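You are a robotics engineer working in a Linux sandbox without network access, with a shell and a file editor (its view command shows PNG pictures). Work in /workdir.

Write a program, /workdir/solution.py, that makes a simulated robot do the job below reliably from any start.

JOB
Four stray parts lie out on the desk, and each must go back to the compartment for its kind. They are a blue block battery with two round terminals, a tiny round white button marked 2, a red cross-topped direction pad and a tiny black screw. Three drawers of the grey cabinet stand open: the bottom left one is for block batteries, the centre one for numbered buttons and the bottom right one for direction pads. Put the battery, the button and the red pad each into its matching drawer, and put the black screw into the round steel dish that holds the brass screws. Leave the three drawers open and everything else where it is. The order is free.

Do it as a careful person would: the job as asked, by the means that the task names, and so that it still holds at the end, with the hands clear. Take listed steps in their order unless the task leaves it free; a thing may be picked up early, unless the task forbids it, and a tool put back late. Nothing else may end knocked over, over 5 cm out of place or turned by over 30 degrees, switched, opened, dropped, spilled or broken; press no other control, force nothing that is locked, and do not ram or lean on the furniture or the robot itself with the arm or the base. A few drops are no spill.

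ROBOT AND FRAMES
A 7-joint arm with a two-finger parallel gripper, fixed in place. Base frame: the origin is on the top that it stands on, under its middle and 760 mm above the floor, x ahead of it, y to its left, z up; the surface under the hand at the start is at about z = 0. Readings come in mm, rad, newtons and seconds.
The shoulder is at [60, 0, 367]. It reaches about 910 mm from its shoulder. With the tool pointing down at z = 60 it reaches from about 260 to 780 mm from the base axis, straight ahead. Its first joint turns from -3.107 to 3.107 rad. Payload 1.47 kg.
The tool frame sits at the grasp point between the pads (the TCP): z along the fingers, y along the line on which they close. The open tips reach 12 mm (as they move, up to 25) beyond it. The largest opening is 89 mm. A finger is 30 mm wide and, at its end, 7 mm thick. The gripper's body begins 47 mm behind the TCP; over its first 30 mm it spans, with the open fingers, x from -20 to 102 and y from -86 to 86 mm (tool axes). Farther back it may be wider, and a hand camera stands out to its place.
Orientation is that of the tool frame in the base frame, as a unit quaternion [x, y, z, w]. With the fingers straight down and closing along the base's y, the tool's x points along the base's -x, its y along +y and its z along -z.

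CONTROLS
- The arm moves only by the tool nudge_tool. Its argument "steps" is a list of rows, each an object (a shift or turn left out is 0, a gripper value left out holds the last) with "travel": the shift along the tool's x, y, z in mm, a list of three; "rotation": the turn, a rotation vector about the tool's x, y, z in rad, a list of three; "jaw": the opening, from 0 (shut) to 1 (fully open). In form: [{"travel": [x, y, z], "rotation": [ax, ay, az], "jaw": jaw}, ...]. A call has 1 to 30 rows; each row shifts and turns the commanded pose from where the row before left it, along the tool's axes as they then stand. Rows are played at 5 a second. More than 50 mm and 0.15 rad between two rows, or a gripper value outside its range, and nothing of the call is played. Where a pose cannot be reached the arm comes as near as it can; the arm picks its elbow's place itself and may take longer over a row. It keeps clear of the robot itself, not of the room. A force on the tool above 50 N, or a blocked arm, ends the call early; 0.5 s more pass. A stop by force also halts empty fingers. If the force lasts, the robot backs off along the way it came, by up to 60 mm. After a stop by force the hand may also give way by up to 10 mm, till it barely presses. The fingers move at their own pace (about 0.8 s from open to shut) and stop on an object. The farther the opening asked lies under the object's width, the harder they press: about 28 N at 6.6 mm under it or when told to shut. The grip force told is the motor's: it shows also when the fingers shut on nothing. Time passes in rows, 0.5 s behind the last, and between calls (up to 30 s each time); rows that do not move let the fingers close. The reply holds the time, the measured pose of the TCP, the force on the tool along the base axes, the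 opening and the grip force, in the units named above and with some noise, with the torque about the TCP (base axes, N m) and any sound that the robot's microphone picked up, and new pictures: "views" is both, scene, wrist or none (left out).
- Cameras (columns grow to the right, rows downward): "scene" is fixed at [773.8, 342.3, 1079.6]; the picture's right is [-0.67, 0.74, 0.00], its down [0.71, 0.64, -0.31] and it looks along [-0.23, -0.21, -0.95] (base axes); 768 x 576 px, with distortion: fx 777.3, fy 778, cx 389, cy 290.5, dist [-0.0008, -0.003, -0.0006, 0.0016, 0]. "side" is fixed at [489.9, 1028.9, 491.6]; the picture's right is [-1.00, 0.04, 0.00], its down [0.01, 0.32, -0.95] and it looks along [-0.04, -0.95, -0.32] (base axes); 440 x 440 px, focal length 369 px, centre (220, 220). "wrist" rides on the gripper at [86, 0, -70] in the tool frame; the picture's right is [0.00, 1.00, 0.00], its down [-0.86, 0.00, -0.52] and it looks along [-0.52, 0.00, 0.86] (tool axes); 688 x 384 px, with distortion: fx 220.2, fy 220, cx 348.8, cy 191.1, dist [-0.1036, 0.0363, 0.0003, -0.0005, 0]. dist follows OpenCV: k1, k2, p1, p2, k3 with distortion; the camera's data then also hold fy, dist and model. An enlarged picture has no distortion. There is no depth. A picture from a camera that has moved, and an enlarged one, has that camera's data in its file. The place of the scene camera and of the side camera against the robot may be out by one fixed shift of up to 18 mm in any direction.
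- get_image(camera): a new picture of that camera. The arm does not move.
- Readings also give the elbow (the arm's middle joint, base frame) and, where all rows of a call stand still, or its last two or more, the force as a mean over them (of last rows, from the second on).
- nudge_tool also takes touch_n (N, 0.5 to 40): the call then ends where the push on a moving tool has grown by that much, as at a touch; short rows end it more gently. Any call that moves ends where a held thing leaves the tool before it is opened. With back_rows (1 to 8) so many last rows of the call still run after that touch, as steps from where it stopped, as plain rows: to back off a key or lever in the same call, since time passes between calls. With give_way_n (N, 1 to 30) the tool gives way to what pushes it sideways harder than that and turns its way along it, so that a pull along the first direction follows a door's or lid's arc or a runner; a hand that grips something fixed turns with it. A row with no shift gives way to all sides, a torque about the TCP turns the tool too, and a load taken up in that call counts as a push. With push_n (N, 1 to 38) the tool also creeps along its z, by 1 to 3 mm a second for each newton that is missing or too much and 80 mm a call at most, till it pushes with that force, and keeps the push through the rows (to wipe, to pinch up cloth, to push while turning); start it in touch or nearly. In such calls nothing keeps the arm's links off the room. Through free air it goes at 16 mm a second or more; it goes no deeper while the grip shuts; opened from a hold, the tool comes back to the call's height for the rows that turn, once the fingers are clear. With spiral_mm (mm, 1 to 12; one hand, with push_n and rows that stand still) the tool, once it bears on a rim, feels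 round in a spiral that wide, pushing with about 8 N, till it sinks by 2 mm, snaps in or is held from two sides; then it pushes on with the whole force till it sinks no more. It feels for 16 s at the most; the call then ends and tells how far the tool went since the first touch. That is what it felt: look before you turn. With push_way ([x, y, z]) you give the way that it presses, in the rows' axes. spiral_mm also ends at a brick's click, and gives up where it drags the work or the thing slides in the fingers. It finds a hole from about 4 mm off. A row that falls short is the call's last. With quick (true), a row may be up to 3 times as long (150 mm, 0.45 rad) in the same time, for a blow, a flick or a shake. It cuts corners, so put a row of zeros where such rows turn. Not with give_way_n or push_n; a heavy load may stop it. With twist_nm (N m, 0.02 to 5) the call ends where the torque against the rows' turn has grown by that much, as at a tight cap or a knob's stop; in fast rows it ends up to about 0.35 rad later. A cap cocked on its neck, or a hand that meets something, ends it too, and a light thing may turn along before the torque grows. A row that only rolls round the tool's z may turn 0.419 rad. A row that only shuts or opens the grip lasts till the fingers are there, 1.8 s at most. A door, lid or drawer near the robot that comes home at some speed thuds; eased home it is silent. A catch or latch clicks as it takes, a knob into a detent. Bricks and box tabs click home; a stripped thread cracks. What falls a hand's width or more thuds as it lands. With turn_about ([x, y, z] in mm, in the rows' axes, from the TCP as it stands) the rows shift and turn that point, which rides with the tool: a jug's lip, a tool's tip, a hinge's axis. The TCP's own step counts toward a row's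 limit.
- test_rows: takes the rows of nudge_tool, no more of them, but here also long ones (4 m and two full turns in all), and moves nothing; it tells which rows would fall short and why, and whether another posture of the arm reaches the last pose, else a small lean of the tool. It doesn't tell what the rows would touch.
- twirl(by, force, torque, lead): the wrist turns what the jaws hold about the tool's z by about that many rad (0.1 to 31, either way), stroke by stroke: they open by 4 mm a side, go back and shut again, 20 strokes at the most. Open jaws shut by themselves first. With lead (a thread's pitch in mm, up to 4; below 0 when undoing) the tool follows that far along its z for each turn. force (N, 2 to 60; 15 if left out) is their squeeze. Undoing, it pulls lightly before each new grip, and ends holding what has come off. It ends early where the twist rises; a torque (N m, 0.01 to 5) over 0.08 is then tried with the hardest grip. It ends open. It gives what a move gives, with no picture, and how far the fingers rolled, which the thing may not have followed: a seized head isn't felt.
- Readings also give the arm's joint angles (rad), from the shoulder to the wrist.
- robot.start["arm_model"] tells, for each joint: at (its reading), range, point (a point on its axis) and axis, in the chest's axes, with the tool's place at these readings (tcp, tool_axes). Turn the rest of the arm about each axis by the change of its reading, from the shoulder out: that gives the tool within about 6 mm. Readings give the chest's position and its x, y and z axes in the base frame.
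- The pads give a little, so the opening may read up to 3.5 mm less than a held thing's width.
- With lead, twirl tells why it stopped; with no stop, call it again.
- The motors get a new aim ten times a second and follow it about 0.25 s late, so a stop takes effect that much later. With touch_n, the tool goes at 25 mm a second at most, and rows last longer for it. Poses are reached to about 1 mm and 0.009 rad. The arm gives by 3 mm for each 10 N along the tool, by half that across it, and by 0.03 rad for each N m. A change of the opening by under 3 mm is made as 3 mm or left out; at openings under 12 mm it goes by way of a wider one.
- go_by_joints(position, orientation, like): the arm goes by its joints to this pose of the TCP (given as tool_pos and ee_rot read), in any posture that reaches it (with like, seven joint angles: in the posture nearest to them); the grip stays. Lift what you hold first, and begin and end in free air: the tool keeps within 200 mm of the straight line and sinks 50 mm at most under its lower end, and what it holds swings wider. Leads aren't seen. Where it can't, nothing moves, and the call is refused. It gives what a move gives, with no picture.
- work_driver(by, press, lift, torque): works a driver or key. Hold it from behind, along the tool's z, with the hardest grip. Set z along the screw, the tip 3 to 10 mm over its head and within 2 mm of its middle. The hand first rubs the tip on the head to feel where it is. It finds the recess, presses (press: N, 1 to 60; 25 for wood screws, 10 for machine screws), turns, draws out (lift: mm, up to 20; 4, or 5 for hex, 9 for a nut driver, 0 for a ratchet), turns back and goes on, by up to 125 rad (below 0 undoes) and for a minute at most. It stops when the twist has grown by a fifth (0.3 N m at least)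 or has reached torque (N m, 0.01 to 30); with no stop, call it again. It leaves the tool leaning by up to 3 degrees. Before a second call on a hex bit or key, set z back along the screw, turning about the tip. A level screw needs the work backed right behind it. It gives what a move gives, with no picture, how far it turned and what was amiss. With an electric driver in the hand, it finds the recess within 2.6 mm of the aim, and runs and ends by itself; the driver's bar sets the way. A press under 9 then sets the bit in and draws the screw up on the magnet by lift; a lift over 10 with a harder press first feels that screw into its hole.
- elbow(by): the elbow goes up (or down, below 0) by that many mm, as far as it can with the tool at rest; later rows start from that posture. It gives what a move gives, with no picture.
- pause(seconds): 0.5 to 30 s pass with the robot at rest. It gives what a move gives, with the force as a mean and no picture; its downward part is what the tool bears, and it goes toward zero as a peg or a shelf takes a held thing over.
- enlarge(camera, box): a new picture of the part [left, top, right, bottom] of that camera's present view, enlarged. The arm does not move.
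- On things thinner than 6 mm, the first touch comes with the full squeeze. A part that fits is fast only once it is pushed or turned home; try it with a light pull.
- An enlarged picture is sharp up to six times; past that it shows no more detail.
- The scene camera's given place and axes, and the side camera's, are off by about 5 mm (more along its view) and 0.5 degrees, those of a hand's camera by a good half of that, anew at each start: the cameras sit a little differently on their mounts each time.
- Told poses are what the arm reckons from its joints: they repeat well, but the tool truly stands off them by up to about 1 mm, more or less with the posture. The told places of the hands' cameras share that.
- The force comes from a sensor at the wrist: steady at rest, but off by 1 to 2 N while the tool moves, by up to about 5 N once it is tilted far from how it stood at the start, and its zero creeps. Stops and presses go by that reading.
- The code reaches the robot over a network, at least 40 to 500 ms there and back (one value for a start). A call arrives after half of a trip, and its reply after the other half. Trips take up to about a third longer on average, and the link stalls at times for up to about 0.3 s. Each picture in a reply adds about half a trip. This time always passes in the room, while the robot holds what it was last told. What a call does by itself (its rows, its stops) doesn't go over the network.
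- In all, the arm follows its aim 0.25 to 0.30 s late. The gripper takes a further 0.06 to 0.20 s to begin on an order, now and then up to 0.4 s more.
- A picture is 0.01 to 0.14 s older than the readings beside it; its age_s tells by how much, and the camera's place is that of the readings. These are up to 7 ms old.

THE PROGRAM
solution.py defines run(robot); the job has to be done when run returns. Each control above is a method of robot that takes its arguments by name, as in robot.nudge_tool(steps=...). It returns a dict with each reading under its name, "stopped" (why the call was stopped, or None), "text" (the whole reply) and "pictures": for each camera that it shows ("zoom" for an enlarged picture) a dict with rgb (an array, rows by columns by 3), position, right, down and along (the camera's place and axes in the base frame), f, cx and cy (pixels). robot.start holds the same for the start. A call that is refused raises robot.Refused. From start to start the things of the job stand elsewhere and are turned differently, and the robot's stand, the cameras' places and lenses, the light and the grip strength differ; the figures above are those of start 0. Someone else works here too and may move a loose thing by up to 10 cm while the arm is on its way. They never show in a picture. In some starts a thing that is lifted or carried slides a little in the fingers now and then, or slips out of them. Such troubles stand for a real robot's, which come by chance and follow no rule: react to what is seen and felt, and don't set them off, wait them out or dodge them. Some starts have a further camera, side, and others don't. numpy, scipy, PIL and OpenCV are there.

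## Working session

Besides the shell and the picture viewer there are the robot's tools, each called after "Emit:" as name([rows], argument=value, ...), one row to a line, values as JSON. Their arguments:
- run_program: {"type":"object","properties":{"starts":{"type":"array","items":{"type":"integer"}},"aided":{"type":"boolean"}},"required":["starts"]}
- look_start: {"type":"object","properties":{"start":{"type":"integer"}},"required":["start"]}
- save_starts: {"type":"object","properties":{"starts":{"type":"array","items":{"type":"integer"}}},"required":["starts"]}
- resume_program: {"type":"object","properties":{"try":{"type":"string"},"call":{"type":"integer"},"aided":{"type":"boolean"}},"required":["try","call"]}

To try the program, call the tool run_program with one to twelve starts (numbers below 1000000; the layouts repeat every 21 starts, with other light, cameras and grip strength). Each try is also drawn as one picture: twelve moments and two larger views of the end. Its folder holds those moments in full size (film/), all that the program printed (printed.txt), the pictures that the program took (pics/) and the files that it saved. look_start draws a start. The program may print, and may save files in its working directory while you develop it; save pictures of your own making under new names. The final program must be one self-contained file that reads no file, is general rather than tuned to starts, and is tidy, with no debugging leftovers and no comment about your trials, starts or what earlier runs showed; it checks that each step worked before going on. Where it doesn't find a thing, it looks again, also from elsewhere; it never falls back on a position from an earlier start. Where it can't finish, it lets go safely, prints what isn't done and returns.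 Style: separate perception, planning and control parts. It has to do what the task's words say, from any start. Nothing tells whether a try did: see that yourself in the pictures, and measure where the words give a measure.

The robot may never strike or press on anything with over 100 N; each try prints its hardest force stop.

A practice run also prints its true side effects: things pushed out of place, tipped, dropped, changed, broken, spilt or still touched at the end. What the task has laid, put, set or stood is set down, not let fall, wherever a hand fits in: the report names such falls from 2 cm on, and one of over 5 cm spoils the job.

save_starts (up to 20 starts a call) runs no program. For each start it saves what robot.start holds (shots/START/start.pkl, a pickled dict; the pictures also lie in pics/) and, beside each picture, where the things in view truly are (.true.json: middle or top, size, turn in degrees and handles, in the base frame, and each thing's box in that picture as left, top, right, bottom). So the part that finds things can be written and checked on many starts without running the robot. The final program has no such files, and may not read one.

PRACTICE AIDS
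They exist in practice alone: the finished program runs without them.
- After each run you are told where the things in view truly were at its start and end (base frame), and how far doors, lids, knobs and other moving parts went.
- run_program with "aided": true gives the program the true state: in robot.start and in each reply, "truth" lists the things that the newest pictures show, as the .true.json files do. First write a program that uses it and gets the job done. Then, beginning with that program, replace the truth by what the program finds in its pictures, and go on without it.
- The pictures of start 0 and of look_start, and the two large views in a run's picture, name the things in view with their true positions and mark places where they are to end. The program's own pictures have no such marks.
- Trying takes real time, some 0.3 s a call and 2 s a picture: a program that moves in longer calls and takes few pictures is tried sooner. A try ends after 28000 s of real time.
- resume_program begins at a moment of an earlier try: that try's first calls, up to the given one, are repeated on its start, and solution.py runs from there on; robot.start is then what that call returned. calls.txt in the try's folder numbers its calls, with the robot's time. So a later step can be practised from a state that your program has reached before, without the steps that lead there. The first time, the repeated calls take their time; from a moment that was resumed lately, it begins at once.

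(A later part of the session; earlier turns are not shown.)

```bash
cd /workdir && wc -l src/*.py && cat src/c_planning.py
```

```text
   277 src/a_models.py
   609 src/b_perception.py
   421 src/c_planning.py
   151 src/d_control.py
   543 src/e_job.py
    65 src/z_debug.py
  2066 total
# ======================================================================================================
# Planning
# ======================================================================================================

# Clearances kept in free travel, in the order of Room.gaps: furniture, desk, loose things, reach.
EMPTY_MARGINS = np.array([20.0, 70.0, 20.0, 0.0])
LOADED_MARGINS = np.array([16.0, 26.0, 9.0, 0.0])
HOVER, HANDLE_APPROACH = 65.0, 45.0
# The most that a part's centre may sink once it is let go, even if it then topples.
LONGEST_DROP = 46.0


def box_gap(positions, axes, own, others):
    """Least separation of boxes on posed frames from axis-aligned boxes; below zero where they overlap."""
    own_axes = axes.transpose(0, 2, 1)
    crossed = np.cross(own_axes[:, :, None], np.eye(3)).reshape(-1, 9, 3) + 1e-6
    normals = unit(np.concatenate([np.broadcast_to(np.eye(3), axes.shape), own_axes, crossed], axis=1))
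    own_middle = (normals @ positions[:, :, None] + normals @ axes @ own.mean(1).T).astype(np.float32)
    own_reach = (np.abs(normals @ axes) @ (own[:, 1] - own[:, 0]).T / 2).astype(np.float32)
    gaps = []
    for low, high in others:
        middle, reach = (normals @ (low + high) / 2).astype(np.float32), np.abs(normals) @ (high - low) / 2
        apart = np.abs(own_middle - middle[..., None]) - own_reach - reach.astype(np.float32)[..., None]
        gaps.append(apart.max(1).min(1))
    return np.min(gaps, axis=0)


def evolve(cost, low, high, samples, seeds, rounds):
    """Minimise a cost within bounds from many starting points; gives the ends reached, the best first.

    Each start takes random steps, whose spread it shapes after the best of its last steps.
    """
    random, low, high = np.random.default_rng(0), np.array(low, float), np.array(high, float)
    values = random.uniform(low, high, (samples, len(low)))
    costs = cost(values)
    keep = np.argsort(costs)[:seeds]
    values, costs, each = values[keep], costs[keep], np.arange(seeds)
    spreads = np.tile(np.diag((0.08 * (high - low)) ** 2), (seeds, 1, 1))
    for _ in range(rounds):
        shapes = np.linalg.cholesky(spreads + 1e-9 * np.eye(len(low)))
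        steps = random.normal(size=(seeds, 16, len(low))) @ shapes.swapaxes(1, 2)
        trials = np.clip(values[:, None] + steps, low, high)
        trial_costs = cost(trials.reshape(-1, len(low))).reshape(seeds, -1)
        ranks = trial_costs.argsort(1)
        good = np.take_along_axis(trials - values[:, None], ranks[:, :4, None], 1)
        spreads = 0.6 * spreads + 0.1 * good.swapaxes(1, 2) @ good
        better = trial_costs[each, ranks[:, 0]] < costs
        values[better], costs[better] = trials[each, ranks[:, 0]][better], trial_costs[each, ranks[:, 0]][better]
    order = np.argsort(costs)
    return values[order], costs[order]


def shortfall(values, wanted):
    return np.maximum(wanted - values, 0.0)


def distinct(items, stance_of):
    """Items in their order, without those whose stance is much like an earlier one."""
    kept = []
    for item in items:
        differences = [stance_of(item) - stance_of(other) for other in kept]
        if all(np.linalg.norm(d[:3]) + 100 * np.abs(wrap(d[3:])).sum() > 25 for d in differences):
            kept.append(item)
    return kept


@dataclass
class Load:
    """A held part: its size, and its centre and axes in the tool frame (one set, or one for each stance)."""
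    size: tuple
    centre: np.ndarray
    axes: np.ndarray

    def posed(self, stances):
        axes = attitude(stances)
        return stances[..., :3] + (axes @ self.centre[..., None])[..., 0], axes @ self.axes


@dataclass(frozen=True)
class Purchase:
    """Where the pads lie on a part: how far down from its top, and how far along it from its middle."""
    bite: float = 19.0
    offset: float = 0.0
    cost: float = 0.0


@dataclass
class Grasp:
    """A way to take a part. It is `square` when the pads meet the part's faces, and not its edges."""
    part: Part
    purchase: Purchase
    stance: np.ndarray
    width: float
    load: Load
    square: bool
    cost: float = 0.0

    @property
    def opening(self):
        return self.width + 16.0

    @property
    def release_opening(self):
        return max(self.width + 7.0, 13.0)

    @property
    def hover(self):
        return shifted(self.stance, -HOVER * attitude(self.stance)[:, 2])


@dataclass
class Release:
    """Where to let go of a part.

    From `stance` the part would `drop` at the most, and the floor lies `height` lower. The hand may feel
    its way down by `sink` without meeting the place's contents.
    """
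    grasp: Grasp
    stance: np.ndarray
    drop: float
    height: float
    sink: float
    cost: float


@dataclass
class Route:
    """Stances joined by straight legs: out of where the hand is, then across to the way in at the goal."""
    way_out: np.ndarray
    way_in: np.ndarray

    @property
    def stances(self):
        return np.vstack([self.way_out, self.way_in])

    def with_descent(self, depth):
        """The route with a straight descent from its end as the way in."""
        return Route(self.stances[:-1], np.array([self.way_in[-1], shifted(self.way_in[-1], -depth * UP)]))


@lru_cache
def hand_shape(opening):
    boxes = hand_boxes(opening)
    return boxes, np.concatenate([box_edge_points(boxes[:2], 6.0), box_edge_points(boxes[2:], 45.0)])


@dataclass
class Room:
    """All that the hand has to keep clear of. The drawer `hollow` may be entered, and `held` taken by its handle."""
    arm: ArmModel
    cabinet: Cabinet
    clutter: tuple = ()
    hollow: tuple = None
    held: tuple = None

    def gaps(self, stances, opening, load=None):
        """For each stance the clearance from furniture, desk and loose things, and the slack in reach."""
        cabinet = self.cabinet
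        furniture = np.concatenate([cabinet.boxes(self.hollow, self.held), cabinet.keep_out()])
        bodies = [(stances[:, :3], attitude(stances), *hand_shape(round(opening)))]
        if load is not None:
            block = np.array([[-0.5], [0.5]])[None] * load.size
            bodies.append((*load.posed(stances), block, box_edge_points(block, 6.0)))
        gaps = np.full((len(stances), 4), 200.0)
        for positions, axes, boxes, outline in bodies:
            points = positions[:, None] + outline @ axes.transpose(0, 2, 1)
            fixed = np.minimum(box_gap(positions, axes, boxes, STAND),
                               box_gap(cabinet.to_local(positions), cabinet.axes.T @ axes, boxes, furniture))
            gaps[:, :2] = np.minimum(gaps[:, :2], np.c_[fixed, points[..., 2].min(1)])
            low = gaps[:, 1] < 150
            for clutter in self.clutter:
                gaps[low, 2] = np.minimum(gaps[low, 2], clutter.gap(points[low]).min(1))
        gaps[:, 3] = self.arm.slack(stances)
        return gaps

    def least_gaps(self, starts, ends, opening, load=None, count=12):
        """The least clearances on straight legs between stances."""
        stances = np.linspace(starts, ends, count + 1, axis=1)[:, 1:]
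        return self.gaps(stances.reshape(-1, 6), opening, load).reshape(len(starts), count, 4).min(1)


def plan_looks(room, lens, here, targets, eye, opening, leeway=40.0):
    """Stances that show the targets to the hand's camera from near the place `eye`, the best first."""
    cabinet, hand = room.cabinet, hand_boxes(opening)[:13] + np.array([[-4.0], [4.0]])
    walls = cabinet.boxes(room.hollow) + np.array([[1.0], [-1.0]])

    def stances(values):
        return shifted(values, -attitude(values) @ lens.position)

    def cost(values):
        poses = stances(values)
        in_tool = (targets - poses[:, None, :3]) @ attitude(poses)
        in_camera = (in_tool - lens.position) @ lens.axes
        beyond = np.abs(in_camera[..., :2]) / np.maximum(in_camera[..., 2:], 20.0) - (1.2, 0.72)
        hidden = (sight_blocked(lens.position, in_tool, hand) | sight_blocked(values[:, None, :3], targets, STAND)
                  | sight_blocked(cabinet.to_local(values[:, None, :3]), cabinet.to_local(targets), walls))
        unsafe = shortfall(room.gaps(poses, opening), EMPTY_MARGINS + (8, 8, 8, 22)) @ (6, 6, 2, 4)
        return (unsafe + 150 * hidden.mean(1) + 400 * np.maximum(beyond, 0).sum(-1).mean(1)
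                + 20 * (np.linalg.norm(values[:, :3] - eye, axis=1) / leeway) ** 2 + 20 * np.abs(values[:, 4])
                + 8 * np.abs(values[:, 5]) + 3 * np.abs(wrap(values[:, 3] - here[3])))

    reach = np.array([120.0, 120.0, 120.0, np.pi, 0.5, 0.9])
    middle = np.r_[eye, here[3], 0.0, 0.0]
    poses = stances(evolve(cost, middle - reach, middle + reach, samples=1200, seeds=10, rounds=18)[0])
    safe = (room.gaps(poses, opening) > (12, 40, -50, 0)).all(1)
    return distinct(poses[safe], lambda stance: stance)


def purchases(part):
    """A battery may also be held by its very end, which lets it reach further down into a drawer."""
    if part.kind != "battery":
        return [Purchase()]
    if part.is_toppled:
        return [Purchase(), Purchase(offset=-24.0, cost=5.0), Purchase(offset=24.0, cost=5.0)]
    return [Purchase(), Purchase(bite=11.0, cost=5.0)]


def make_grasp(part, purchase, azimuth, tilt):
    """The grasp that lays the pads on the upper part of a part, with the tool turned and tilted so."""
    turn = 0.0 if part.is_round else wrap(azimuth - part.yaw)
    quarters = round(turn / (np.pi / 2))
    square = abs(turn - quarters * np.pi / 2) < 0.2
    if square:
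        width, size, yaw = part.size[1 - quarters % 2], part.size, azimuth - quarters * np.pi / 2
    else:
        width = round(abs(np.sin(turn)) * part.size[0] + abs(np.cos(turn)) * part.size[1])
        size, yaw = (2 * part.radius, width, part.size[2]), azimuth
    stance = np.array([0.0, 0.0, 0.0, azimuth, 0.0, tilt])
    axes = attitude(stance)
    pad = np.array([(x, 0.0, fingertip(width) - z) for x in np.linspace(-15.5, 15.5, 17) for z in range(30)]) @ axes.T
    bite, lowest = min(part.size[2] - TIP_HEIGHT[part.kind], purchase.bite), pad[:, 2].min()
    stance[:3] = part.centre + purchase.offset * heading(part.yaw) - pad[pad[:, 2] < lowest + bite].mean(0)
    stance[2] = part.floor + part.size[2] - bite - lowest
    load = Load(size, (part.centre - stance[:3]) @ axes, axes.T @ yaw_matrix(yaw))
    return Grasp(part, purchase, stance, width, load, square)


def plan_grasps(room, part, here):
    """The grasps of a part that keep clear of the furniture, the best first."""
    turns = [0, 180, 10, 190, -10, 170] if part.kind == "screw" else range(0, 360, 15)
    tilts = range(-50, 81, 5) if part.kind == "battery" else [0, -10, 10, -20, 20, -35, 35]
    by_opening = {}
    for purchase, turn, tilt in product(purchases(part), turns, tilts):
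        if purchase.offset == 0 or turn % 180 == 0:
            grasp = make_grasp(part, purchase, part.yaw + np.radians(turn), np.radians(tilt))
            by_opening.setdefault(grasp.opening, []).append(grasp)
    feasible = []
    for opening, grasps in by_opening.items():
        stances = np.array([grasp.stance for grasp in grasps])
        gaps = room.least_gaps(np.array([grasp.hover for grasp in grasps]), stances, opening, count=5)
        askew = 0.0 if part.is_round else np.abs(wrap(4 * (stances[:, 3] - part.yaw))) / 4
        costs = (shortfall(gaps, (9, 0, 6, 25)) @ (3, 0, 2, 0.3) + 0.5 * np.abs(wrap(stances[:, 3] - here[3]))
                 + (20 if part.kind == "battery" else 60) * askew
                 + (4 if part.kind == "battery" else 60) * np.abs(stances[:, 5]))
        feasible += [replace(grasp, cost=cost + grasp.purchase.cost) for grasp, cost, gap in zip(grasps, costs, gaps)
                     if gap[0] > 3 and gap[1] > -0.5 and gap[3] > 2]
    return sorted(feasible, key=lambda grasp: grasp.cost)


def plan_handle_grips(room, drawer, pushed_in):
    """Stances that hold a drawer's handle by its ends and stay clear while it slides in so far, the best first."""
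    cabinet, grips = room.cabinet, []
    now = cabinet.pushed_in.get(drawer, 0.0)
    sliding = replace(room, cabinet=cabinet.with_push(drawer, max(now, pushed_in) + 12), held=drawer)
    handle = np.array([cabinet.front(drawer) + 3, drawer[0] * DRAWER_PITCH, drawer[1] * ROW_PITCH + HANDLE_HEIGHT])
    tips = box_corners(hand_boxes(2 * HANDLE_HALF)[:2]).reshape(-1, 3)
    for tilt in np.radians(np.r_[35:86:5, -35:-86:-5]):
        stance = np.array([0.0, 0.0, 0.0, cabinet.yaw + np.pi * (tilt > 0), 0.0, tilt])
        corners = tips @ attitude(stance).T @ cabinet.axes
        foremost = corners[corners[:, 0].argmin()] * [1, 0, 1]
        stance[:3] = cabinet.to_base(handle - foremost + 14.0 * (abs(tilt) / (np.pi / 2)) ** 3 * UP)
        ends = [shifted(stance, away * cabinet.outward) for away in (now - pushed_in, HANDLE_APPROACH)]
        gaps = sliding.least_gaps(np.array([stance, stance]), np.array(ends), MAX_OPENING, count=6).min(0)
        if (gaps > (4, 12, 4, 2)).all():
            grips.append((shortfall(gaps, (12, 25, 15, 30)) @ (3, 1, 2, 0.5) + 10 * abs(abs(tilt) - 1.1), stance))
    return [stance for _, stance in sorted(grips, key=lambda grip: grip[0])]


def plan_releases(room, place, grasps):
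    """Ways to set a part down in a place with one of its grasps, the best first.

    A battery is set down squarely on a face; the flat parts may lean a little and then settle by themselves.
    A part that is held by its edges may turn in the fingers, so it goes only onto the open desk.
    """
    room, groups = replace(room, hollow=place.drawer, clutter=(place.contents,)), {}
    for grasp in grasps:
        if grasp.square or place.name == "desk":
            group = groups.setdefault((grasp.width, grasp.square, grasp.purchase), {})
            group.setdefault(round(grasp.stance[5], 2), grasp)
    releases = []
    for best_by_tilt in islice(groups.values(), 4):
        holds = sorted((hold for grasp in best_by_tilt.values() for hold in level_holds(grasp, place)),
                       key=lambda hold: hold[0])
        releases += search_releases(room, place, holds)
    return distinct(sorted(releases, key=lambda release: release.cost), lambda release: release.stance)


def level_holds(grasp, place):
    """Tilts at which a held part is level, as (tilt, grasp, cost). A toppled battery may be stood up again."""
    part, tilt = grasp.part, grasp.stance[5]
    yield tilt, grasp, grasp.cost + 15 * (part.is_toppled and place.name == "desk")
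    if part.is_toppled and grasp.square and grasp.width < max(part.size):
        for upright in (tilt - np.pi / 2, tilt + np.pi / 2):
            if abs(upright) < 1.45:
                yield upright, grasp, grasp.cost + 5


def search_releases(room, place, holds):
    """Optimise where to let go, over holds of one kind given as (tilt when level, grasp, cost)."""
    level_tilts, grasps, hold_costs = zip(*holds)
    centres, axes = (np.array([getattr(grasp.load, name) for grasp in grasps]) for name in ("centre", "axes"))
    size, opening, floor = grasps[0].load.size, grasps[0].release_opening, place.centre[2]
    tips = box_corners(hand_boxes(grasps[0].width)[:2]).reshape(-1, 3)
    lean = 0.07 if grasps[0].part.kind == "battery" else 0.7

    def posed(values):
        """The stances and loads, how high the parts hang, and how far their centres could drop."""
        hold = values[:, 6].astype(int)
        load = Load(size, centres[hold], axes[hold])
        stances = np.c_[np.zeros((len(values), 3)), values[:, 3:5], values[:, 5] + np.take(level_tilts, hold)]
        middle, turn = load.posed(stances)
        half_height = np.abs(turn[:, 2]) @ size / 2
        lowest = np.minimum(middle[:, 2] - half_height, (attitude(stances)[:, 2] @ tips.T).min(1))
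        stances[:, :2] = (place.spot(values[:, :2]) - middle)[:, :2]
        stances[:, 2] = floor + values[:, 2] - lowest
        height = stances[:, 2] + middle[:, 2] - floor
        return stances, load, height - half_height, height - min(size) / 2

    def cost(values):
        stances, load, hang, drop = posed(values)
        gaps = room.gaps(stances, opening, load)
        return (shortfall(gaps, (7, 0, 4, 2)) @ (3, 0, 2.5, 2) + shortfall(gaps, (4.5, 0, 1.5, 30)) @ (6, 0, 6, 0.08)
                + 0.6 * hang + 0.5 * np.maximum(hang - 16, 0) + 4 * np.maximum(drop - LONGEST_DROP + 1, 0)
                + 8 * np.abs(values[:, 4:6]).sum(1) + np.take(hold_costs, values[:, 6].astype(int))
                + np.linalg.norm(values[:, :2] / place.half, axis=1))

    values, costs = evolve(cost, [*-place.half, 0, -np.pi, -lean, -lean, 0],
                           [*place.half, LONGEST_DROP, np.pi, lean, lean, len(holds) - 1e-6], 6000, 28, 50)
    stances, _, _, drops = posed(values)
    releases = []
    for stance, drop, value, total in zip(stances, drops, values, costs):
        grasp, depths = grasps[int(value[6])], np.arange(0.0, value[2] + 4)
        gaps = room.gaps(shifted(np.tile(stance, (len(depths), 1)), -depths[:, None] * UP), opening, grasp.load)
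        free = np.logical_and.accumulate((gaps[:, 2] > 1) & (gaps[:, 3] > -2))
        if free[0] and gaps[0, 0] > 4 and gaps[0, 3] > 0 and drop <= LONGEST_DROP:
            releases.append(Release(grasp, stance, drop, value[2], depths[free][-1], total))
    return releases


def leg_costs(starts, ends, load):
    """Length of straight legs; a load makes the high ones dear, for it should never have far to fall."""
    change = ends - starts
    lengths = np.linalg.norm(change[..., :3], axis=-1) + 100 * np.abs(change[..., 3:]).sum(-1)
    if load is not None:
        lengths = lengths * (1 + np.maximum((starts + ends)[..., 2] / 2 - 50, 0) / 30)
    return lengths + 15 * (lengths > 0)


def escapes(room, stance, opening, load, margins):
    """Ways from a stance out to free air, as an array of four stances each, and their costs."""
    back, outward = -attitude(stance)[:, 2], room.cabinet.outward
    radial = unit((stance[:3] - room.arm.shoulder) * [1, 1, 0])
    stages = ([0 * UP, 35 * back, 80 * back, 55 * outward + 12 * UP, 120 * outward + 15 * UP,
               *(55 * UP + 12 * heading(room.cabinet.yaw + np.arange(6) * np.pi / 3))],
              [rise * UP for rise in (0, 12, 22, 32, 45, 60, 80, 120, 170, 240)],
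              [away * outward for away in (0, 50, 100, 160, 240)] + [70 * radial, -70 * radial])
    least = np.minimum(room.gaps(stance[None], opening, load)[0] - (1, 0.5, 2, 1), (3, margins[1], 1, 0))
    ways, costs = stance[None, None], np.zeros(1)
    for shifts in stages:
        ways = np.array([np.vstack([way, shifted(way[-1], shift)]) for way in ways for shift in shifts])
        gaps = room.least_gaps(ways[:, -2], ways[:, -1], opening, load, 10)
        costs = (np.repeat(costs, len(shifts)) + leg_costs(ways[:, -2], ways[:, -1], load)
                 + shortfall(gaps, margins) @ (25, 0, 15, 0))
        fit = (gaps >= least).all(1)
        ways, costs = ways[fit], costs[fit]
    order = np.argsort(costs)
    order = order[(room.gaps(ways[order, -1], opening, load) >= margins).all(1)]
    _, first = np.unique(ways[order, -1, :3] // 25, axis=0, return_index=True)
    keep = order[np.sort(first)][:60]
    return ways[keep], costs[keep]


def plan_routes(room, start, goal, opening, load=None):
    """Routes between two stances, the best first."""
    margins = EMPTY_MARGINS if load is None else LOADED_MARGINS
    goal = np.r_[goal[:3], start[3] + wrap(goal[3] - start[3]), goal[4:]]
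    (outs, out_costs), (ins, in_costs) = (escapes(room, end, opening, load, margins) for end in (start, goal))
    other_way = np.array([0, 0, 0, -2 * np.pi * np.sign(goal[3] - start[3]), 0, 0])
    options = np.array(list(product(range(len(outs)), range(len(ins)), (0, 1), (0, 1, 2))), int).reshape(-1, 4)
    first, last = outs[options[:, 0], -1], ins[options[:, 1], -1] + options[:, 2:3] * other_way
    middle = (first + last) / 2
    radii = [np.linalg.norm(stances[:, :2] - room.arm.shoulder[:2], axis=1) for stances in (first, last, middle)]
    bulge = np.choose(options[:, 3], [0.0, (radii[0] + radii[1]) / 2 - radii[2] + 30, -90.0])
    middle[:, :2] += bulge[:, None] * unit(middle[:, :2] - room.arm.shoulder[:2])
    costs = (out_costs[options[:, 0]] + in_costs[options[:, 1]] + 20 * (options[:, 3] > 0)
             + leg_costs(first, middle, load) + leg_costs(middle, last, load))
    order = np.argsort(costs)
    for batch in np.split(order, [10, 60, *range(200, 5000, 200)])[:-1]:
        for starts, ends in ((first, middle), (middle, last)):
            if len(batch):
                batch = batch[crossable(room, starts[batch], ends[batch], opening, load, margins)]
        for index in batch:
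            leaving, entering, spin, bend = options[index]
            way_out = np.vstack([outs[leaving], middle[index]]) if bend else outs[leaving]
            yield Route(without_repeats(way_out), without_repeats(ins[entering, ::-1] + spin * other_way))


def without_repeats(stances):
    return stances[np.r_[True, np.diff(stances, axis=0).any(1)]]


def crossable(room, starts, ends, opening, load, margins):
    """Which legs keep the margins, and never take a load over a drawer that is not its own."""
    fit = (room.least_gaps(starts, ends, opening, load, 10) >= margins).all(1)
    if load is not None:
        x, y, _ = np.moveaxis(room.cabinet.to_local(load.posed(np.linspace(starts, ends, 12).reshape(-1, 6))[0]), -1, 0)
        for drawer in set(DRAWER_OF.values()) - {room.hollow}:
            over = (x < room.cabinet.front(drawer) + 12) & (np.abs(y - drawer[0] * DRAWER_PITCH) < DRAWER_HALF)
            fit &= ~over.reshape(12, -1).any(0)
    return fit
```

```bash
cd /workdir && cat src/d_control.py
```

```text
# ======================================================================================================
# Control
# ======================================================================================================

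# Longest row in mm: in free travel, with a part in the fingers, in tight places, and feeling for a surface.
BRISK, GENTLE, CAUTIOUS, CREEPING = 42.0, 24.0, 6.0, 1.0
MM_PER_RAD = 300.0
ROWS_PER_CALL = 30


class Hand:
    """The arm with its gripper and camera. The azimuth in `stance` counts on past a full turn."""

    def __init__(self, robot):
        self.robot = robot
        self.stance, self.held_width = np.zeros(6), None
        self.note(robot.start, 0.0)
        self.first_picture = robot.start["pictures"]["wrist"]
        camera, axes = View(self.first_picture), attitude(self.stance)
        self.lens = Lens((camera.position - self.stance[:3]) @ axes, axes.T @ camera.axes)
        self.mount_error = np.zeros(3)

    @property
    def is_contorted(self):
        """Whether the elbow has drifted far to one side, or the wrist has turned over."""
        return abs(self.joints[2]) > 0.9 or abs(self.joints[4]) > 1.9 or self.joints[5] < -0.4

    def call(self, control, **arguments):
        try:
            return getattr(self.robot, control)(**arguments)
        except self.robot.Refused as refusal:
            raise Trouble(f"the robot refused {control}: {refusal}") from refusal

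    def note(self, reply, azimuth):
        self.stance = to_stance(reply["tool_pos"], Rotation.from_quat(reply["ee_rot"]).as_matrix())
        self.stance[3] = azimuth + wrap(self.stance[3] - azimuth)
        self.opening, self.grip_force, self.joints = reply["width"], reply["gripper_force"], reply["joint angles"]

    def rows(self, stances):
        """Rows that lead from the present stance through the given ones."""
        stances = np.vstack([self.stance, stances])
        axes = attitude(stances)
        travels = (np.diff(stances[:, :3], axis=0)[:, None] @ axes[:-1])[:, 0]
        turns = Rotation.from_matrix(axes[:-1].transpose(0, 2, 1) @ axes[1:]).as_rotvec()
        return [{"travel": travel.tolist(), "rotation": turn.tolist()} for travel, turn in zip(travels, turns)]

    def aligned(self, stances):
        """Stances shifted by whole turns so that the first of them continues the present azimuth."""
        stances = np.array(stances, float, ndmin=2)
        stances[:, 3] += 2 * np.pi * round((self.stance[3] - stances[0, 3]) / (2 * np.pi))
        return stances

    def can_follow(self, *paths):
        """Whether the arm reaches every stance along paths that follow on from one another."""
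        stances = [self.stance]
        for path in paths:
            path = np.array(path, float, ndmin=2)
            path[:, 3] += 2 * np.pi * round((stances[-1][3] - path[0, 3]) / (2 * np.pi))
            for goal in path:
                stances += list(np.linspace(stances[-1], goal, int(np.ceil(leg_size(stances[-1], goal) / 330 - 0.01)) + 1)[1:])
        try:
            return len(stances) == 1 or not self.call("test_rows", steps=self.rows(stances[1:])).get("would fall short")
        except Trouble:
            return False

    def move(self, goal, pace=BRISK, touch=None, **options):
        """Go straight to a stance; with `touch` (N), stop at a contact and tell whether there was one."""
        if touch is not None:
            options["touch_n"] = touch
        origin, size = self.stance, leg_size(self.stance, goal)
        if size < 0.8:
            return False
        rows_needed = size / pace * (1.0 if touch else np.pi / 2)
        calls = int(np.ceil(rows_needed / (ROWS_PER_CALL - 2)))
        for end in np.linspace(origin, goal, calls + 1)[1:]:
            shares = np.linspace(0, 1, int(rows_needed / calls) + (2 if touch else 4))[1:, None]
            shares = shares if touch else (1 - np.cos(np.pi * shares)) / 2
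            reply = self.call("nudge_tool", steps=self.rows(self.stance + shares * (end - self.stance)), **options)
            self.note(reply, end[3])
            self.check_hold(reply)
            if reply["stopped"] and touch and "force" in reply["stopped"]:
                return True
            if reply["stopped"]:
                raise Trouble(f"the arm was stopped ({reply['stopped']})")
            if leg_size(self.stance, end) > 12:
                raise FellShort("the arm did not get where it was sent")
        return False

    def check_hold(self, reply):
        if self.held_width is None:
            return
        if "left the tool" in (reply["stopped"] or "") or self.opening < max(0.45 * self.held_width, 1.0):
            self.held_width = None
            raise Dropped("the part slipped out of the fingers")

    def follow(self, stances, pace=BRISK):
        """Go along a path that begins where the hand is."""
        for goal in self.aligned(stances)[1:]:
            self.move(goal, pace)

    def jump(self, stance, joints):
        """Go to a stance by the joints, in the posture nearest to the given one; failing that, roll the tool first."""
        goal = {"position": stance[:3].tolist(), "like": list(joints),
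                "orientation": Rotation.from_matrix(attitude(stance)).as_quat().tolist()}
        try:
            reply = self.call("go_by_joints", **goal)
        except Trouble:
            roll = [{"rotation": [0.0, 0.0, 0.7 * (joints[6] - self.joints[6]) / ROWS_PER_CALL]}] * ROWS_PER_CALL
            self.note(self.call("nudge_tool", steps=roll), stance[3])
            reply = self.call("go_by_joints", **goal)
        self.note(reply, stance[3])
        if reply["stopped"]:
            raise Trouble(f"the arm was stopped ({reply['stopped']})")

    def open(self, opening):
        self.held_width = None
        if abs(opening - self.opening) > 1.5 or self.grip_force > 5:
            self.note(self.call("nudge_tool", steps=[{"jaw": min(opening / MAX_OPENING, 1.0)}]), self.stance[3])

    def grip(self, narrowest, widest, **options):
        """Shut the fingers, and make sure that they stopped on something of about the width expected."""
        self.note(self.call("nudge_tool", steps=[{"jaw": 0.0}], **options), self.stance[3])
        if not max(narrowest - 5.0, 1.8) < self.opening < widest + 4.0:
            raise Trouble(f"the fingers closed to {self.opening:.1f} mm instead of {widest:.0f} mm")
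        self.held_width = self.opening

    def look(self, points=None):
        """An enlarged picture from the hand's camera that frames the given points, or all that it sees."""
        axes = attitude(self.stance)
        camera_axes = dict(zip(("right", "down", "along"), (axes @ self.lens.axes).T))
        whole = View({**self.first_picture, **camera_axes, "position": self.stance[:3] + axes @ self.lens.position})
        middle, half = whole.size / 2, whole.size / 2
        if points is not None:
            pixels = np.clip(whole.project(points), 0, whole.size)
            half = half * np.clip((np.ptp(pixels, axis=0) / whole.size).max(), 1 / 6, 1.0)
            middle = np.clip((pixels.min(0) + pixels.max(0)) / 2, half, whole.size - half)
        frame = np.clip(np.r_[middle - half, middle + half], 0, np.tile(whole.size, 2))
        view = View(self.call("enlarge", camera="wrist", box=frame.tolist())["pictures"]["zoom"], None, self.mount_error)
        axes = view.axes @ self.lens.axes.T
        view.tool = (view.told_position - axes @ self.lens.position, axes, self.opening)
        return view

    def look_at_fingers(self):
        tips = hand_boxes(self.opening)[:4] + np.array([[-6.0], [6.0]])
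        return self.look(box_corners(tips[:2]).reshape(-1, 3) @ attitude(self.stance).T + self.stance[:3])


def leg_size(start, goal):
    """Length of a leg in mm, or its turn in the same measure if that is more."""
    return max(np.linalg.norm(goal[:3] - start[:3]), MM_PER_RAD * np.abs(goal[3:] - start[3:]).sum())
```

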